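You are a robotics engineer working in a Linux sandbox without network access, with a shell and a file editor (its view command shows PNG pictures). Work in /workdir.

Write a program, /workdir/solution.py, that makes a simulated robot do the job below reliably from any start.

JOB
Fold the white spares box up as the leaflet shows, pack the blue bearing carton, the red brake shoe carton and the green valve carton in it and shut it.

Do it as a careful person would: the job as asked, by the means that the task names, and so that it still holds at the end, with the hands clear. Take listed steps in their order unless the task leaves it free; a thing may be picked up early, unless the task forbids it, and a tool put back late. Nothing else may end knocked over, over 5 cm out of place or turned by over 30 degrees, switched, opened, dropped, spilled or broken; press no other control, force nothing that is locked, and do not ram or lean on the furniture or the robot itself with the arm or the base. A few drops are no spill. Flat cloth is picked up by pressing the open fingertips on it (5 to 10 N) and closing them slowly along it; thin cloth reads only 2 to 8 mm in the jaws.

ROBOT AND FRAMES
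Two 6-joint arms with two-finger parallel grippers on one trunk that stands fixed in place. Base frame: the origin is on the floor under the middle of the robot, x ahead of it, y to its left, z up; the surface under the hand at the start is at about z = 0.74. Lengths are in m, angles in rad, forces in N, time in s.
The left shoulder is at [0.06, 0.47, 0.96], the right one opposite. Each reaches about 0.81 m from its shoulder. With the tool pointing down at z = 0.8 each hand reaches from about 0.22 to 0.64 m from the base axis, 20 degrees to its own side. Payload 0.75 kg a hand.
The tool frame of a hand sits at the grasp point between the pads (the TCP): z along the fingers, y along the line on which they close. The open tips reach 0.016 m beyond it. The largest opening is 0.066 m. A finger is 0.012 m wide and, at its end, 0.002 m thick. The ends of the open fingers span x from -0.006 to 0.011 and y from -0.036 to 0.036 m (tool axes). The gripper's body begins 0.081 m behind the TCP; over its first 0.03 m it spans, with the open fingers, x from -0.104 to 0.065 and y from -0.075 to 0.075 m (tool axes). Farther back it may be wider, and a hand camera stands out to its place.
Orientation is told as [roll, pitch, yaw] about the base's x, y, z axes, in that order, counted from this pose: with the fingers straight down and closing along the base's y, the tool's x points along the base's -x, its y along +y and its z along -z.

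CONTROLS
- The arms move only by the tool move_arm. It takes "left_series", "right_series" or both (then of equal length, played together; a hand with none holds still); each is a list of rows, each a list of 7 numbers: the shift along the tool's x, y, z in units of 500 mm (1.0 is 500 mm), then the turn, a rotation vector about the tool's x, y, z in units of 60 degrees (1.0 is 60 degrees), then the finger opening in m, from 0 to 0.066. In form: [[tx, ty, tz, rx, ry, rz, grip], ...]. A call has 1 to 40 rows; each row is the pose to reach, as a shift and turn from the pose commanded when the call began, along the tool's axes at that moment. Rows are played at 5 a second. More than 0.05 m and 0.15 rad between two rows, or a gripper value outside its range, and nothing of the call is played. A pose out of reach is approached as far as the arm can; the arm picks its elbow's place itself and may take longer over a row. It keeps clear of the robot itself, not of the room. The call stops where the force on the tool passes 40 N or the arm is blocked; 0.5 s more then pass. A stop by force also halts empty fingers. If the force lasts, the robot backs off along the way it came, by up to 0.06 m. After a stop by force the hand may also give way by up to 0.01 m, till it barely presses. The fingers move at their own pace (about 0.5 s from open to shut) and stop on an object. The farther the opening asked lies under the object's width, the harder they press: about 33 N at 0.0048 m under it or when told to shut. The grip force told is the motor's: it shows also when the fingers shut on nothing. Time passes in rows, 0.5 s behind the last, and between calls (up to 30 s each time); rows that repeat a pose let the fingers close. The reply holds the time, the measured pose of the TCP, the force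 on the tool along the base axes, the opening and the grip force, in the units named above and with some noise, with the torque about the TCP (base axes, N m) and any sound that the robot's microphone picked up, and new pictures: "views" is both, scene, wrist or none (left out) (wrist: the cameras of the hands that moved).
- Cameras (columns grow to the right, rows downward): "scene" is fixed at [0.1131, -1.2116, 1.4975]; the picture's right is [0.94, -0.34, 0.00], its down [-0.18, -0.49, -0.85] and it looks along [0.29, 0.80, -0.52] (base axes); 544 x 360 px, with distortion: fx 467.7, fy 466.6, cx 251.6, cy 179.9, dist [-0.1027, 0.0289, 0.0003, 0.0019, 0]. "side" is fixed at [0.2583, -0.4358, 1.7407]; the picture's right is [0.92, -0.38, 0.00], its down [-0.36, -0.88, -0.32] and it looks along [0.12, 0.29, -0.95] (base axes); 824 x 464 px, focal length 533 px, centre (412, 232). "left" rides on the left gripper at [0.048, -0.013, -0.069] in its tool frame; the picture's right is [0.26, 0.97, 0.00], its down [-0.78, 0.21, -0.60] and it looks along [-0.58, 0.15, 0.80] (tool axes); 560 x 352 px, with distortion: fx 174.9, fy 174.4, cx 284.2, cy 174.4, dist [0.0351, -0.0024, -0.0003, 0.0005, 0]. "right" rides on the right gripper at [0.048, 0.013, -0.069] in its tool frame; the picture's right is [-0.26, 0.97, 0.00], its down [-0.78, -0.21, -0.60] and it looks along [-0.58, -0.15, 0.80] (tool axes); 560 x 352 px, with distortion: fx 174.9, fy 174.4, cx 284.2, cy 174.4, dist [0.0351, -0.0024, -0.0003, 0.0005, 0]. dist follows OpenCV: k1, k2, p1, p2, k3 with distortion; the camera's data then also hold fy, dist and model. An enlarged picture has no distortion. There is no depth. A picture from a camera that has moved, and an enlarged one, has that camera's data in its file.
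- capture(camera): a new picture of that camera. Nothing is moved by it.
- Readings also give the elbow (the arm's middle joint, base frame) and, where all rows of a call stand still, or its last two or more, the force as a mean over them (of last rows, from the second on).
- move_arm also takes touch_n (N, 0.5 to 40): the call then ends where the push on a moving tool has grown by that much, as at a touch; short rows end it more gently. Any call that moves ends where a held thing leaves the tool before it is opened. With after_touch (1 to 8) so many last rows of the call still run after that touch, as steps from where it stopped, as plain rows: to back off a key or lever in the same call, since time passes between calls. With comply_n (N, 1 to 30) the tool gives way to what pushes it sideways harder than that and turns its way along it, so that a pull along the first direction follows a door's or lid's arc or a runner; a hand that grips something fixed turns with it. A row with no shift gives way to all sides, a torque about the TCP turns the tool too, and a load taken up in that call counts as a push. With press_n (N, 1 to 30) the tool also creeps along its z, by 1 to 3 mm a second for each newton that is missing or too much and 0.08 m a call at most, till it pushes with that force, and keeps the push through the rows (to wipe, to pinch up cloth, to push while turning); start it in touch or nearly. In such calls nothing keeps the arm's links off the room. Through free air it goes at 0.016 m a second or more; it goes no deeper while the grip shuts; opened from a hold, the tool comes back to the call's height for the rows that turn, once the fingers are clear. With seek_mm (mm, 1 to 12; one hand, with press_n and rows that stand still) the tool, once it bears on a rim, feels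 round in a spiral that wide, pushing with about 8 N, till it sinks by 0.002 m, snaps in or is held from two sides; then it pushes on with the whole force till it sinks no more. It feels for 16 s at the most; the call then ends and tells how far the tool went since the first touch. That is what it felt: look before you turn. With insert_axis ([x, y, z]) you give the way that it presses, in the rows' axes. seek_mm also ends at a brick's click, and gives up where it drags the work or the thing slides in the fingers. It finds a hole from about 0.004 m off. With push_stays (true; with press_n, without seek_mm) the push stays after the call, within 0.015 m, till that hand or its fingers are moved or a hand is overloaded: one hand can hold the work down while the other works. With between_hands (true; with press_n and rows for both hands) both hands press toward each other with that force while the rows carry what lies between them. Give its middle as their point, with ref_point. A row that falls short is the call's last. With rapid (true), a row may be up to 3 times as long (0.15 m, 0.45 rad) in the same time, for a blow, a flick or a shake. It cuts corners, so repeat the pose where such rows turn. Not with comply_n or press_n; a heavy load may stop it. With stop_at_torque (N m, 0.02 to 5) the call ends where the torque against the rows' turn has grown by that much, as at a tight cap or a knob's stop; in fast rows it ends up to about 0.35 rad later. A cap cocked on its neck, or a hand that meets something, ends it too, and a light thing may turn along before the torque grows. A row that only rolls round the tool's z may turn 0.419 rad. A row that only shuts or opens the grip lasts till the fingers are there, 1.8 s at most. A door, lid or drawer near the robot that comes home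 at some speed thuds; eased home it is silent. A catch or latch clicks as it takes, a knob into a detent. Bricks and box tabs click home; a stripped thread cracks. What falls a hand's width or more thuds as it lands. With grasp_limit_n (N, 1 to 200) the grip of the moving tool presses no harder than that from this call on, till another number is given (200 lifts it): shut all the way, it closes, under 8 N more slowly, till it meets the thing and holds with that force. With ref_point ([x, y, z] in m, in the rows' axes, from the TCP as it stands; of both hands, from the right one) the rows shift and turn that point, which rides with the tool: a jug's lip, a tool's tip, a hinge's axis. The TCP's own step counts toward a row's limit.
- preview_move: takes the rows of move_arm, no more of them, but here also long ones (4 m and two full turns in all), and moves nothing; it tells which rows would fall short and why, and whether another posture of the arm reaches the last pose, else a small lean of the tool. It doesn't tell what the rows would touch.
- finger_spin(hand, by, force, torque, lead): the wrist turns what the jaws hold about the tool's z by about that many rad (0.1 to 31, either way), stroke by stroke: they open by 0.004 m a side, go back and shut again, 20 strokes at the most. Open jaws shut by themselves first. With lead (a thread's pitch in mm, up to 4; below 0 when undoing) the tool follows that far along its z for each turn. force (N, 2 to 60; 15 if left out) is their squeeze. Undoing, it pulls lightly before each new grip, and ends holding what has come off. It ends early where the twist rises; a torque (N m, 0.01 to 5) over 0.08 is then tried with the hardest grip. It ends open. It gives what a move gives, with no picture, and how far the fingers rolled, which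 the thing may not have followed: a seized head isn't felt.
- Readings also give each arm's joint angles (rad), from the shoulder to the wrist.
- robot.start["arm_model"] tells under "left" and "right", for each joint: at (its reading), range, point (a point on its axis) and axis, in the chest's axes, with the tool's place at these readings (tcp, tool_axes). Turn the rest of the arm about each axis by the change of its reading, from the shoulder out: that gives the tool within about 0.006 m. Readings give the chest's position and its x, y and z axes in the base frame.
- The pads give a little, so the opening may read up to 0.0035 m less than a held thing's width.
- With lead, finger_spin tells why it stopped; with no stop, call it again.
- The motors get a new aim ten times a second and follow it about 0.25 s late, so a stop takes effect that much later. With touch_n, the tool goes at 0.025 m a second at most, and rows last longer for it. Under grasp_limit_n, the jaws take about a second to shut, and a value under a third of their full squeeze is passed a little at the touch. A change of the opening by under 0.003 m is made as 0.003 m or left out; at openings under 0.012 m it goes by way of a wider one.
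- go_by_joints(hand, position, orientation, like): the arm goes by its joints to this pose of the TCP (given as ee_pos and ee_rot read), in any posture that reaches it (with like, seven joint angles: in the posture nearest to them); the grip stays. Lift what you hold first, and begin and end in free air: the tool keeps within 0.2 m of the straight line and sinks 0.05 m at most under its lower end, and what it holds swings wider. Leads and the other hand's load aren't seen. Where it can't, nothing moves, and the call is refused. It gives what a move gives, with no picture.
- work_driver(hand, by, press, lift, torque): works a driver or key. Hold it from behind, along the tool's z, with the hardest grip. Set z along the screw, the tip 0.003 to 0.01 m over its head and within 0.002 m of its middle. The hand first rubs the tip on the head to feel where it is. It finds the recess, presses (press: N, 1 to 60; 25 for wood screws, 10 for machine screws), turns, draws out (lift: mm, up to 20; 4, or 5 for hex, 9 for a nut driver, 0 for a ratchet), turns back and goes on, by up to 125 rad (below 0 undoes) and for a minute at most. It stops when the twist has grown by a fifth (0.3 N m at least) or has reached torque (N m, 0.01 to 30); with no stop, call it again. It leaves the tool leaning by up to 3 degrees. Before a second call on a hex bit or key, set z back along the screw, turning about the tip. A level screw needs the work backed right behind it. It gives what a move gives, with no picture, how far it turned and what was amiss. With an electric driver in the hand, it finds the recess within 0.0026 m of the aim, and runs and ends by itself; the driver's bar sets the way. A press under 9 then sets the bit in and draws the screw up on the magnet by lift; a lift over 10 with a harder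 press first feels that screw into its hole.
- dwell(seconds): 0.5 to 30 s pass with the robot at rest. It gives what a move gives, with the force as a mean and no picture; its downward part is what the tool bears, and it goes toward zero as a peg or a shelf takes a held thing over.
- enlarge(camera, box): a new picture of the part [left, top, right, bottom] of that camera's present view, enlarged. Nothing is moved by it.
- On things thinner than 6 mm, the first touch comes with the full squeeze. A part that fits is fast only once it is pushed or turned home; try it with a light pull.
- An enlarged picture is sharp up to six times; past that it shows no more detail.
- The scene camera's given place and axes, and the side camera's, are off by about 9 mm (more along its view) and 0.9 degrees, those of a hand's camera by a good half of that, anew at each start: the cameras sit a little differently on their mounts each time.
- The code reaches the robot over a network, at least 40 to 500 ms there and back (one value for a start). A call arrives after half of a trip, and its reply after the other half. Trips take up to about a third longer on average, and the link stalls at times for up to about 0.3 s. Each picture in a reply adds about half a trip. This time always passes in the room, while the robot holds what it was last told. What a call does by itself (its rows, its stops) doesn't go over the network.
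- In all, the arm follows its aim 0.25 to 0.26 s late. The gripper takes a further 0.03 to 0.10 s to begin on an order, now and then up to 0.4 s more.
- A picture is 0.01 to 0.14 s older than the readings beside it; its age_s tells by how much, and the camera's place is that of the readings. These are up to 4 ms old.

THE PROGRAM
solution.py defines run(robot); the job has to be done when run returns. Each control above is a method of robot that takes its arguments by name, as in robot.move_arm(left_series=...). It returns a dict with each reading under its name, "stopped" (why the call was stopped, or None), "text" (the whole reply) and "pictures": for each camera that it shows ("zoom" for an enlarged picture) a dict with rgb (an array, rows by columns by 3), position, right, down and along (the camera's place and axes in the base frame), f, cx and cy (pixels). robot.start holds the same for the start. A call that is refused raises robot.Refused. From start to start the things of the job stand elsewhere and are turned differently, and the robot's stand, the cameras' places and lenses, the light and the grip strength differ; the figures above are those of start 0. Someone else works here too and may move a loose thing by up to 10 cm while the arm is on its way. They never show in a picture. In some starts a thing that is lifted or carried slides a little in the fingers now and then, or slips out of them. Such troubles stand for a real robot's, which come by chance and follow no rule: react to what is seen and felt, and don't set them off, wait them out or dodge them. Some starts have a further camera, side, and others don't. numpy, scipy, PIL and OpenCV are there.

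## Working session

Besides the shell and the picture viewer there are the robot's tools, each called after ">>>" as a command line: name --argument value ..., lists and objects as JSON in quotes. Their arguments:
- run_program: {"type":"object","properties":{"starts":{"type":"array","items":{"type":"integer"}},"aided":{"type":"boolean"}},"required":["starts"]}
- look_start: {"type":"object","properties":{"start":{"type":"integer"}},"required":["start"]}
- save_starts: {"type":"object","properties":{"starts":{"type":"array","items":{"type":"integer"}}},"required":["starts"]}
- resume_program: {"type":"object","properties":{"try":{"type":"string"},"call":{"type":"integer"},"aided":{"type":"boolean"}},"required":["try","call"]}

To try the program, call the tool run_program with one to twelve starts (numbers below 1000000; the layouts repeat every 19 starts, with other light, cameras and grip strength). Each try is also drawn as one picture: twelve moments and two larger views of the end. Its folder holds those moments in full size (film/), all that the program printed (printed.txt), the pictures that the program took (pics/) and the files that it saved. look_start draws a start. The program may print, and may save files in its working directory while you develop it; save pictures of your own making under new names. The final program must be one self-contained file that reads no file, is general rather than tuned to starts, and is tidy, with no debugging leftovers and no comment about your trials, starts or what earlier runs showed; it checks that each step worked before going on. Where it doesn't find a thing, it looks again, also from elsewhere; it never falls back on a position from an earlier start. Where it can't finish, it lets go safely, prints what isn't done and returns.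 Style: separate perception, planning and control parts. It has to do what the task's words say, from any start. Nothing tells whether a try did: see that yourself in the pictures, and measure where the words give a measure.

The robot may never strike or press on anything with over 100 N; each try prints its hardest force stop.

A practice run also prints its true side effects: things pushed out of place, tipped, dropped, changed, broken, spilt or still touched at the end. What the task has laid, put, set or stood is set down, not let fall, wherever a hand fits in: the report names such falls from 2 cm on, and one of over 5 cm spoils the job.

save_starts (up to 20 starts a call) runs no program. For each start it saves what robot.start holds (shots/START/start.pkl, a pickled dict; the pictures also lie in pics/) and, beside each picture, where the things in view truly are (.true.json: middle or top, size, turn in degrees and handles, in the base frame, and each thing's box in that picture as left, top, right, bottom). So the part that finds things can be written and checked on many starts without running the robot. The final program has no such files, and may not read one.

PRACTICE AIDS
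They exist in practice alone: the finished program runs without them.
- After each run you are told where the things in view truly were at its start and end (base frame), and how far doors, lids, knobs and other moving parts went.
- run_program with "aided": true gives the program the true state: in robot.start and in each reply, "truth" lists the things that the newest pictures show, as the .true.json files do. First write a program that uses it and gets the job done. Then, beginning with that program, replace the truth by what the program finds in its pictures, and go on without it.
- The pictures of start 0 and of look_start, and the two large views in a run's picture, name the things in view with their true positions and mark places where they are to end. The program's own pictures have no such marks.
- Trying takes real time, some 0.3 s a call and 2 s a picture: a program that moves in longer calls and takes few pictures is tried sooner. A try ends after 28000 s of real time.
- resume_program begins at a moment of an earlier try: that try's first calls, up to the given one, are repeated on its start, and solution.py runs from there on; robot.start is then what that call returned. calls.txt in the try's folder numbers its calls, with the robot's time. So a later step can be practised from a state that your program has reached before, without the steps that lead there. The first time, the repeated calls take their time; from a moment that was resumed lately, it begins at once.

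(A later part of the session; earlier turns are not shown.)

```bash
cd /workdir && ls -la . src exp tools && cat b.sh z.sh && cat src/a_geom.py src/b_model.py src/c_control.py
```

```text
.:
total 96
drwxr-xr-x 11 agent agent  4096 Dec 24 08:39 .
drwxr-xr-x 22 root  root   4096 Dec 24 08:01 ..
drwxr-xr-x  2 agent agent  4096 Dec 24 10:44 __pycache__
-rw-r--r--  1 agent agent   183 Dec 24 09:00 b.sh
drwxr-xr-x  2 agent agent  4096 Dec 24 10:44 exp
-rw-r--r--  1 agent agent    64 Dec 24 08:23 out.txt
drwxr-xr-x  2 agent agent  4096 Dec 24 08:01 pics
drwxr-xr-x 45 agent agent  4096 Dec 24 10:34 runs
drwxr-xr-x 41 agent agent  4096 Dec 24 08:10 shots
-rw-r--r--  1 agent agent 40396 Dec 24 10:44 solution.py
drwxr-xr-x  2 agent agent  4096 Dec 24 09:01 src
drwxr-xr-x  3 agent agent  4096 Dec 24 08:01 start0
drwxr-xr-x  2 agent agent  4096 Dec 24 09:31 tools
drwxr-xr-x  2 agent agent  4096 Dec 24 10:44 v
-rw-r--r--  1 agent agent   221 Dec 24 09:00 z.sh

exp:
total 100
drwxr-xr-x  2 agent agent  4096 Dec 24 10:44 .
drwxr-xr-x 11 agent agent  4096 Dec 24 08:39 ..
-rw-r--r--  1 agent agent  1176 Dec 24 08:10 e1.py
-rw-r--r--  1 agent agent  1782 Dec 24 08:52 e10.py
-rw-r--r--  1 agent agent   586 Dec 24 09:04 e11.py
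-rw-r--r--  1 agent agent  1117 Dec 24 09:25 e12.py
-rw-r--r--  1 agent agent   523 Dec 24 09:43 e13.py
-rw-r--r--  1 agent agent  1447 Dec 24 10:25 e14.py
-rw-r--r--  1 agent agent   514 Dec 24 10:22 e15.py
-rw-r--r--  1 agent agent  1399 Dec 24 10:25 e16.py
-rw-r--r--  1 agent agent   989 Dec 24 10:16 e17.py
-rw-r--r--  1 agent agent  1045 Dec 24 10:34 e18.py
-rw-r--r--  1 agent agent  1931 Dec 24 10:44 e19.py
-rw-r--r--  1 agent agent  1568 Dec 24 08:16 e2.py
-rw-r--r--  1 agent agent   932 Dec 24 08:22 e3.py
-rw-r--r--  1 agent agent  1952 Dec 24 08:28 e4.py
-rw-r--r--  1 agent agent  1021 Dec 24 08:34 e5.py
-rw-r--r--  1 agent agent  1225 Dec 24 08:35 e6.py
-rw-r--r--  1 agent agent  1842 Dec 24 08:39 e7.py
-rw-r--r--  1 agent agent  2334 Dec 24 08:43 e8.py
-rw-r--r--  1 agent agent  1285 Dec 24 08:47 e9.py
-rw-r--r--  1 agent agent 12596 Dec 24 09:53 old_skills_a.py

src:
total 68
drwxr-xr-x  2 agent agent  4096 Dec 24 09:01 .
drwxr-xr-x 11 agent agent  4096 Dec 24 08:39 ..
-rw-r--r--  1 agent agent  5551 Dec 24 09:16 a_geom.py
-rw-r--r--  1 agent agent  3409 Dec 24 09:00 b_model.py
-rw-r--r--  1 agent agent  3023 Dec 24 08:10 base0.py
-rw-r--r--  1 agent agent  7078 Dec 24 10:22 c_control.py
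-rw-r--r--  1 agent agent  2547 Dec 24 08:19 cal_s0.py
-rw-r--r--  1 agent agent  5087 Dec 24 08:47 dev0.py
-rw-r--r--  1 agent agent  3933 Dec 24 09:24 dev1.py
-rw-r--r--  1 agent agent 11409 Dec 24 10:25 e_skills.py
-rw-r--r--  1 agent agent  4538 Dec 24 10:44 res.py

tools:
total 64
drwxr-xr-x  2 agent agent 4096 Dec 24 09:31 .
drwxr-xr-x 11 agent agent 4096 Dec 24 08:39 ..
-rw-r--r--  1 agent agent 5068 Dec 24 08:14 cal0.py
-rw-r--r--  1 agent agent 2357 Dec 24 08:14 cal1.py
-rw-r--r--  1 agent agent  859 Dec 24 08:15 cal2.py
-rw-r--r--  1 agent agent  851 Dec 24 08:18 cal3.py
-rw-r--r--  1 agent agent  237 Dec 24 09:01 env.py
-rw-r--r--  1 agent agent  138 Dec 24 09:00 logs.py
-rw-r--r--  1 agent agent 1749 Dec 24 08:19 mkcal0.py
-rw-r--r--  1 agent agent 2702 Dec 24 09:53 mock.py
-rw-r--r--  1 agent agent  891 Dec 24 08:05 mont.py
-rw-r--r--  1 agent agent  247 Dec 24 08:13 rect.py
-rw-r--r--  1 agent agent  381 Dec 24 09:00 res.py
-rw-r--r--  1 agent agent  955 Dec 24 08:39 top.py
-rw-r--r--  1 agent agent  466 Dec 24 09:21 txt.py
cd /workdir; rm -f v/*.png; cat src/a_geom.py src/b_model.py src/c_control.py src/e_skills.py src/cal_s0.py src/res.py src/dev1.py $@ > solution.py; python3 -m py_compile solution.py
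cd /workdir; d=$(ls -d runs/* | tail -1); echo $d; date; cat $d/out.txt | cut -c1-220 | tr -s " "| head -${3:-70}; ls $d/pics/*zoom.png >/dev/null 2>&1 && python3 tools/mont.py v/a.png ${1:-3} ${2:-480} $d/pics/*zoom.png
"""Fold the white spares box, pack the three cartons into it and shut it."""
import cv2
import numpy as np
from scipy.ndimage import map_coordinates
from scipy.optimize import least_squares

# ======================================================================================
# Geometry
# ======================================================================================

EX, EY, EZ = np.eye(3)
HANDS = ("left", "right")
MM = 0.001
DEG = np.pi / 180
OPEN = 0.066


class Trouble(Exception):
    """A step cannot be carried out."""


def unit(v):
    v = np.asarray(v, float)
    return v / np.linalg.norm(v)


def ray(angle):
    return np.array([np.cos(angle), np.sin(angle)])


def cross(a, b):
    return a[..., [1, 2, 0]] * b[..., [2, 0, 1]] - a[..., [2, 0, 1]] * b[..., [1, 2, 0]]


def rot(vector):
    """Rotation matrix of a rotation vector."""
    return cv2.Rodrigues(np.asarray(vector, float))[0]


def rotvec(matrix):
    skew = np.array([matrix[2, 1] - matrix[1, 2], matrix[0, 2] - matrix[2, 0], matrix[1, 0] - matrix[0, 1]]) / 2
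    if np.trace(matrix) > 2.9999:
        return skew
    return cv2.Rodrigues(np.ascontiguousarray(matrix))[0].ravel()


def pose(position=(0, 0, 0), rotation=None):
    matrix = np.eye(4)
    matrix[:3, 3] = position
    if rotation is not None:
        matrix[:3, :3] = rotation
    return matrix


def inverse(matrix):
    return pose(-matrix[:3, :3].T @ matrix[:3, 3], matrix[:3, :3].T)


def apply(matrix, points):
    return np.asarray(points, float) @ matrix[:3, :3].T + matrix[:3, 3]


def turn_about(point, vector):
    """The motion that turns by a rotation vector about a point."""
    rotation = rot(vector)
    return pose(point - rotation @ point, rotation)


def pose_gap(goal, now):
    """Shift and turn, along the outer axes, that lead from one pose to the other."""
    return np.concatenate([goal[:3, 3] - now[:3, 3], rotvec(goal[:3, :3] @ now[:3, :3].T)])


def nudged(matrix, gap):
    return pose(matrix[:3, 3] + gap[:3], rot(gap[3:]) @ matrix[:3, :3])


def orthonormal(matrix):
    u, _, v = np.linalg.svd(matrix)
    return u @ v


def tool_axes(along, closing):
    """Tool orientation from the direction of the fingers and, roughly, the line they close on."""
    z = unit(along)
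    y = unit(closing - z * (z @ closing))
    return np.column_stack([cross(y, z), y, z])


def wrap(angle):
    return (angle + np.pi) % (2 * np.pi) - np.pi


class Chain:
    """Kinematics of one arm, both as its motors read and as it truly stands.

    The true pose is that of the tip frame: tool axes, midway between the ends of the fingers.
    `errors` holds joint offsets, sag under gravity, the shift and turn of the foot, and the
    shift and turn of the camera on its mount.
    """

    JOINTS = [0, 1, 3, 4, 5, 6]
    TIP = np.array([0.0025, 0.0, 0.016])
    SPREAD = np.r_[[0.04] * 6, [1e-6, 0.002, 0.004, 0.01, 0.01, 1e-6], [0.005] * 3, [0.01] * 3, [0.006] * 3, [0.01] * 3]

    def __init__(self, model, chest):
        self.rest = np.array(model["at"])[self.JOINTS]
        self.limits = np.array(model["range"])[self.JOINTS]
        self.points = apply(chest, np.array(model["point"])[self.JOINTS])
        self.axes = np.array([unit(chest[:3, :3] @ a) for a in np.array(model["axis"])[self.JOINTS]])
        self.tool = chest @ pose(model["tcp"], orthonormal(np.array(model["tool_axes"]).T))
        self.errors = np.zeros(len(self.SPREAD))
        self.tip = self.TIP.copy()

    def links(self, q):
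        """Tool pose as read, with a point on each joint's axis and that axis."""
        rotation, shift = np.eye(3), np.zeros(3)
        points, axes = np.empty((6, 3)), np.empty((6, 3))
        for j, change in enumerate(q - self.rest):
            points[j], axes[j] = rotation @ self.points[j] + shift, rotation @ self.axes[j]
            rotation = rotation @ rot(self.axes[j] * change)
            shift = points[j] - rotation @ self.points[j]
        return pose(shift, rotation) @ self.tool, points, axes

    def load(self, q):
        """Torque of gravity on each joint."""
        tool, points, axes = self.links(q)
        masses = ((0.8, (points[1] + points[2]) / 2, 2), (0.8, (points[2] + points[4]) / 2, 3),
                  (1.0, apply(tool, [0, 0, -0.12]), 6))
        torque = np.zeros(6)
        for mass, centre, borne_by in masses:
            lever = centre - points[:borne_by]
            torque[:borne_by] += 9.8 * mass * (axes[:borne_by, 1] * lever[:, 0] - axes[:borne_by, 0] * lever[:, 1])
        return torque

    def true_tool(self, q, errors, load=None):
        load = self.load(q) if load is None else load
        foot = pose(errors[12:15]) @ turn_about(self.points[0], errors[15:18])
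        return foot @ self.links(q + errors[:6] + errors[6:12] * load)[0]

    def tip_pose(self, q):
        return self.true_tool(q, self.errors) @ pose(self.tip)

    def solve(self, goal, q):
        """Joint readings near q at which the tip frame truly is at the goal, and the miss left."""
        for _ in range(25):
            now = self.tip_pose(q)
            gap = pose_gap(goal, now)
            miss = np.linalg.norm(gap[:3]) + 0.1 * np.linalg.norm(gap[3:])
            if miss < 1e-4:
                break
            _, points, axes = self.links(q)
            jacobian = np.vstack([cross(axes, now[:3, 3] - points).T, axes.T])
            step = np.linalg.solve(jacobian.T @ jacobian + 2e-5 * np.eye(6), jacobian.T @ gap)
            q = np.clip(q + step / max(1.0, abs(step).max() / 0.5), *self.limits.T)
        return q, miss



# ======================================================================================
# The box
# ======================================================================================
# Box frame: origin on the table under the middle of the base, y toward the front wall, z up.
# The "near" side is that of negative x. Panels are drawn as they lie in the flat blank, in mm.

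CARD = 2.7 * MM


class Panel:
    """A stiff panel: its parent, a point on its crease, the way it extends from there, its outline."""

    def __init__(self, parent, crease, outward, outline):
        self.parent = parent
        self.crease = np.array([*np.multiply(crease, MM), CARD / 2])
        self.outward = np.array([*outward, 0.0])
        self.outline = np.array([[x * MM, y * MM, CARD / 2] for x, y in outline])
        if np.sum(cross(self.outline, np.roll(self.outline, -1, 0))[:, 2]) < 0:
            self.outline = self.outline[::-1]
        self.length = np.max((self.outline - self.crease) @ self.outward)

    def frame(self, aside=0.0):
        """Crease frame in the flat blank: x outward, z up, moved along the box's x or y by `aside`."""
        along = cross(EZ, self.outward)
        return pose(self.crease + aside * abs(along), np.column_stack([self.outward, along, EZ]))


def make_panels():
    def mirrored(half):
        return half + [(-x, y) for x, y in half[::-1]]

    panels = {
        "base": Panel(None, (0, 0), (0, 1), mirrored([(101.5, -81.5), (101.5, 81.5)])),
        "front": Panel("base", (0, 81.5), (0, 1), mirrored([(102.2, 81.5), (102.2, 134.5)])),
        "top": Panel("front", (0, 134.5), (0, 1), mirrored([(98, 134.5), (98, 141.3)])),
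        "inner": Panel("top", (0, 141.3), (0, 1), mirrored([(98, 141.3), (95.2, 191)])),
        "back": Panel("base", (0, -81.5), (0, -1), mirrored([(100.7, -134.9), (100.7, -81.5)])),
        "lid": Panel("back", (0, -134.9), (0, -1), mirrored([(97.2, -287.7), (97.2, -134.9)])),
        "flap": Panel("lid", (0, -287.7), (0, -1), mirrored([(80.7, -332.3), (92, -287.7)])),
    }
    side = [(101.5, -78.4), (153.5, -78.4), (153.5, 78.4), (101.5, 78.4)]
    ear = [(104, 78.3), (151.5, 78.3), (151.5, 117.5), (141.7, 137), (104, 137)]
    wing = [(97.2, -140.5), (105.2, -141.8), (113.9, -147.2), (123, -157.7), (132.4, -171.8), (141.6, -189.6),
            (141.6, -262.7), (97.2, -280.3)]
    for name, s in (("near", -1), ("far", 1)):
        panels[name + " side"] = Panel("base", (101.5 * s, 0), (s, 0), [(x * s, y) for x, y in side])
        for end, e in (("front", 1), ("back", -1)):
            panels[f"{name} {end} ear"] = Panel(name + " side", (128 * s, 78.3 * e), (0, e),
                                                [(x * s, y * e) for x, y in ear])
        panels[name + " wing"] = Panel("lid", (97.2 * s, -226), (s, 0), [(x * s, y) for x, y in wing])
    return panels


PANELS = make_panels()


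def folded(name, angles):
    """The motion that takes a panel from the flat blank to its place at these crease angles."""
    panel = PANELS[name]
    if panel.parent is None:
        return np.eye(4)
    return folded(panel.parent, angles) @ turn_about(panel.crease, cross(panel.outward, EZ) * angles.get(name, 0.0))


def rest_angle(bend, held):
    """Where a crease springs back to from a bend that was brief or was held for a while."""
    return max(0.0, 0.63 * (bend - 7.5 * DEG) if held else 0.6 * (bend - 15 * DEG))

# ======================================================================================
# Control
# ======================================================================================

DOWN = np.diag([-1.0, 1.0, -1.0])


def read_pose(reply, hand):
    roll, pitch, yaw = reply[hand + "_ee_rot"]
    return pose(reply[hand + "_ee_pos"], rot(EZ * yaw) @ rot(EY * pitch) @ rot(EX * roll) @ DOWN)


class Arm:
    """One arm: what it reads, what it was told, and how far its soft joints trail."""

    SAG = np.array([0, -0.0007, 0, 0, -0.008, 0])
    FRICTION = np.array([0.002, 0.007, 0.009, 0.004, 0.004, 0.003])
    LOAD_FRICTION = np.array([0, 0.0008, 0, 0, 0, 0])
    STIFFNESS = np.array([50.0, 280.0, 240.0, 80.0, 45.0, 12.0])

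    def __init__(self, name, start):
        self.name = name
        chest = pose(start["chest position"], np.array(start["chest axes"]).T)
        self.chain = Chain(start["arm_model"][name], chest)
        self.read(start)
        self.grip = float(np.clip(self.opening, 0, OPEN))
        self.restart()

    def read(self, reply):
        self.reading = read_pose(reply, self.name)
        self.opening = reply[self.name + "_opening"]
        self.force = np.array(reply[self.name + "_wrist_force"])
        self.squeeze = reply[self.name + "_grasp_force"]
        q = np.array(reply[self.name + "_joint angles"])[Chain.JOINTS]
        tool, points, axes = self.chain.links(q)
        jacobian = cross(axes, tool[:3, 3] - points).T
        self.q = q + jacobian.T @ np.linalg.solve(jacobian @ jacobian.T + 0.01 * np.eye(3), (self.reading - tool)[:3, 3])

    def restart(self):
        """The robot takes the measured pose as the commanded one."""
        self.aim = self.reading
        self.wanted_q = self.q
        self.sense = np.zeros(6)
        self.push = np.zeros(3)
        self.trims = 0

    def trim(self):
        """In free air: average the misses since the last restart into the commanded pose. Gives the change."""
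        self.trims += 1
        change = pose_gap(self.reading, self.chain.links(self.wanted_q)[0]) / self.trims
        self.aim = nudged(self.aim, change)
        self.wanted_q = self.wanted_q + (self.q - self.wanted_q) / self.trims
        return np.linalg.norm(change[:3]) + 0.1 * np.linalg.norm(change[3:])

    @property
    def tip(self):
        return self.chain.tip_pose(self.q)

    @property
    def wanted(self):
        return self.chain.tip_pose(self.wanted_q)

    def row(self, q, grip, push, origin):
        """The row that brings the joints to q and the tip to push, led by as much as they will trail."""
        self.sense = np.clip(self.sense + (q - self.wanted_q) / 0.002, -1, 1)
        load = self.chain.load(q)
        lead = self.SAG * load + self.sense * (self.FRICTION + self.LOAD_FRICTION * abs(load))
        tool, points, axes = self.chain.links(q)
        lead += cross(axes, apply(tool, Chain.TIP) - points) @ push / self.STIFFNESS
        gap = pose_gap(self.chain.links(q + lead)[0], self.aim)
        self.aim = nudged(self.aim, gap / max(1, np.linalg.norm(gap[:3]) / 0.049, np.linalg.norm(gap[3:]) / 0.148))
        self.wanted_q, self.grip, self.push = q, grip, push
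        step = inverse(origin) @ self.aim
        return [*map(float, step[:3, 3] / 0.5), *map(float, rotvec(step[:3, :3]) / (60 * DEG)), float(grip)]

    def grasp_axes(self, along, closing):
        """Tool orientation for these fingers, of the two possible the one that leaves the wrist least rolled."""
        axes = tool_axes(along, closing)
        outward = unit([1.0, -np.sign(self.chain.points[0, 1]), 0.0])
        return axes if axes[:, 0] @ (outward + EZ) < 0 else tool_axes(along, -closing)

    def reaches(self, tip):
        q, miss = self.chain.solve(tip, self.wanted_q)
        return miss < MM and bool(np.all(abs(q[:, None] - self.chain.limits) > 0.03))


class Way:
    """A waypoint: true pose of the tip frame, finger opening, and the force that the tip is to exert."""

    def __init__(self, tip, grip, push=(0.0, 0.0, 0.0)):
        self.tip, self.grip, self.push = tip, float(np.clip(grip, 0, OPEN)), np.array(push, float)


class Rig:
    """The robot: turns waypoints into rows and keeps the readings."""

    def __init__(self, robot):
        self.robot = robot
        self.reply = robot.start
        self.arms = {hand: Arm(hand, robot.start) for hand in HANDS}

    def call(self, control, **arguments):
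        reply = getattr(self.robot, control)(**arguments)
        if "left_ee_pos" in reply:
            self.reply = reply
            for arm in self.arms.values():
                arm.read(reply)
        return reply

    def plan(self, hand, ways, step, turn):
        """Joint readings, opening and push for each row along straight lines through the waypoints."""
        arm = self.arms[hand]
        tip, q, push, rows = arm.wanted, arm.wanted_q, arm.push, []
        for way in ways:
            gap = pose_gap(way.tip, tip)
            lengths = np.linalg.norm([gap[:3], gap[3:], way.push - push], axis=1) / [step, turn, 4.0]
            count = max(1, int(np.ceil(lengths.max())))
            for part in np.arange(1, count + 1) / count:
                q, miss = arm.chain.solve(nudged(tip, gap * part), q)
                if miss > 3 * MM:
                    raise Trouble(f"the {hand} hand cannot reach {way.tip[:3, 3].round(3)}")
                rows.append((q, way.grip, push + (way.push - push) * part))
            tip, push = way.tip, way.push
        return rows

    def move(self, left=None, right=None, step=0.04, turn=0.13, **options):
        """Move through the waypoints. True if the move ran to its end."""
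        plans = {hand: self.plan(hand, ways, step, turn) for hand, ways in zip(HANDS, (left, right)) if ways}
        count = max(map(len, plans.values()))
        for first in range(0, count, 40):
            for hand, rows in plans.items():
                arm, origin = self.arms[hand], self.arms[hand].aim
                options[hand + "_series"] = [arm.row(*rows[min(i, len(rows) - 1)], origin)
                                             for i in range(first, min(count, first + 40))]
            reply = self.call("move_arm", **options)
            halted = [hand for hand in HANDS
                      if reply["stopped"] or any(key.startswith(hand + " hand out of reach") for key in reply)]
            for hand in halted:
                self.arms[hand].restart()
            if halted:
                return False
        return True

    def approach(self, **ways):
        """Come to the last waypoint of each hand by way of those before it, which lie in free air."""
        for _ in range(3):
            if self.move(**{hand: path[:-1] for hand, path in ways.items()}):
                if max([self.arms[hand].trim() for hand in ways]) < 5 * MM:
                    break
            ways = {hand: path[-2:] for hand, path in ways.items()}
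        return self.move(**{hand: path[-1:] for hand, path in ways.items()}, step=0.008)

    def wait(self, seconds):
        self.call("dwell", seconds=seconds)
```

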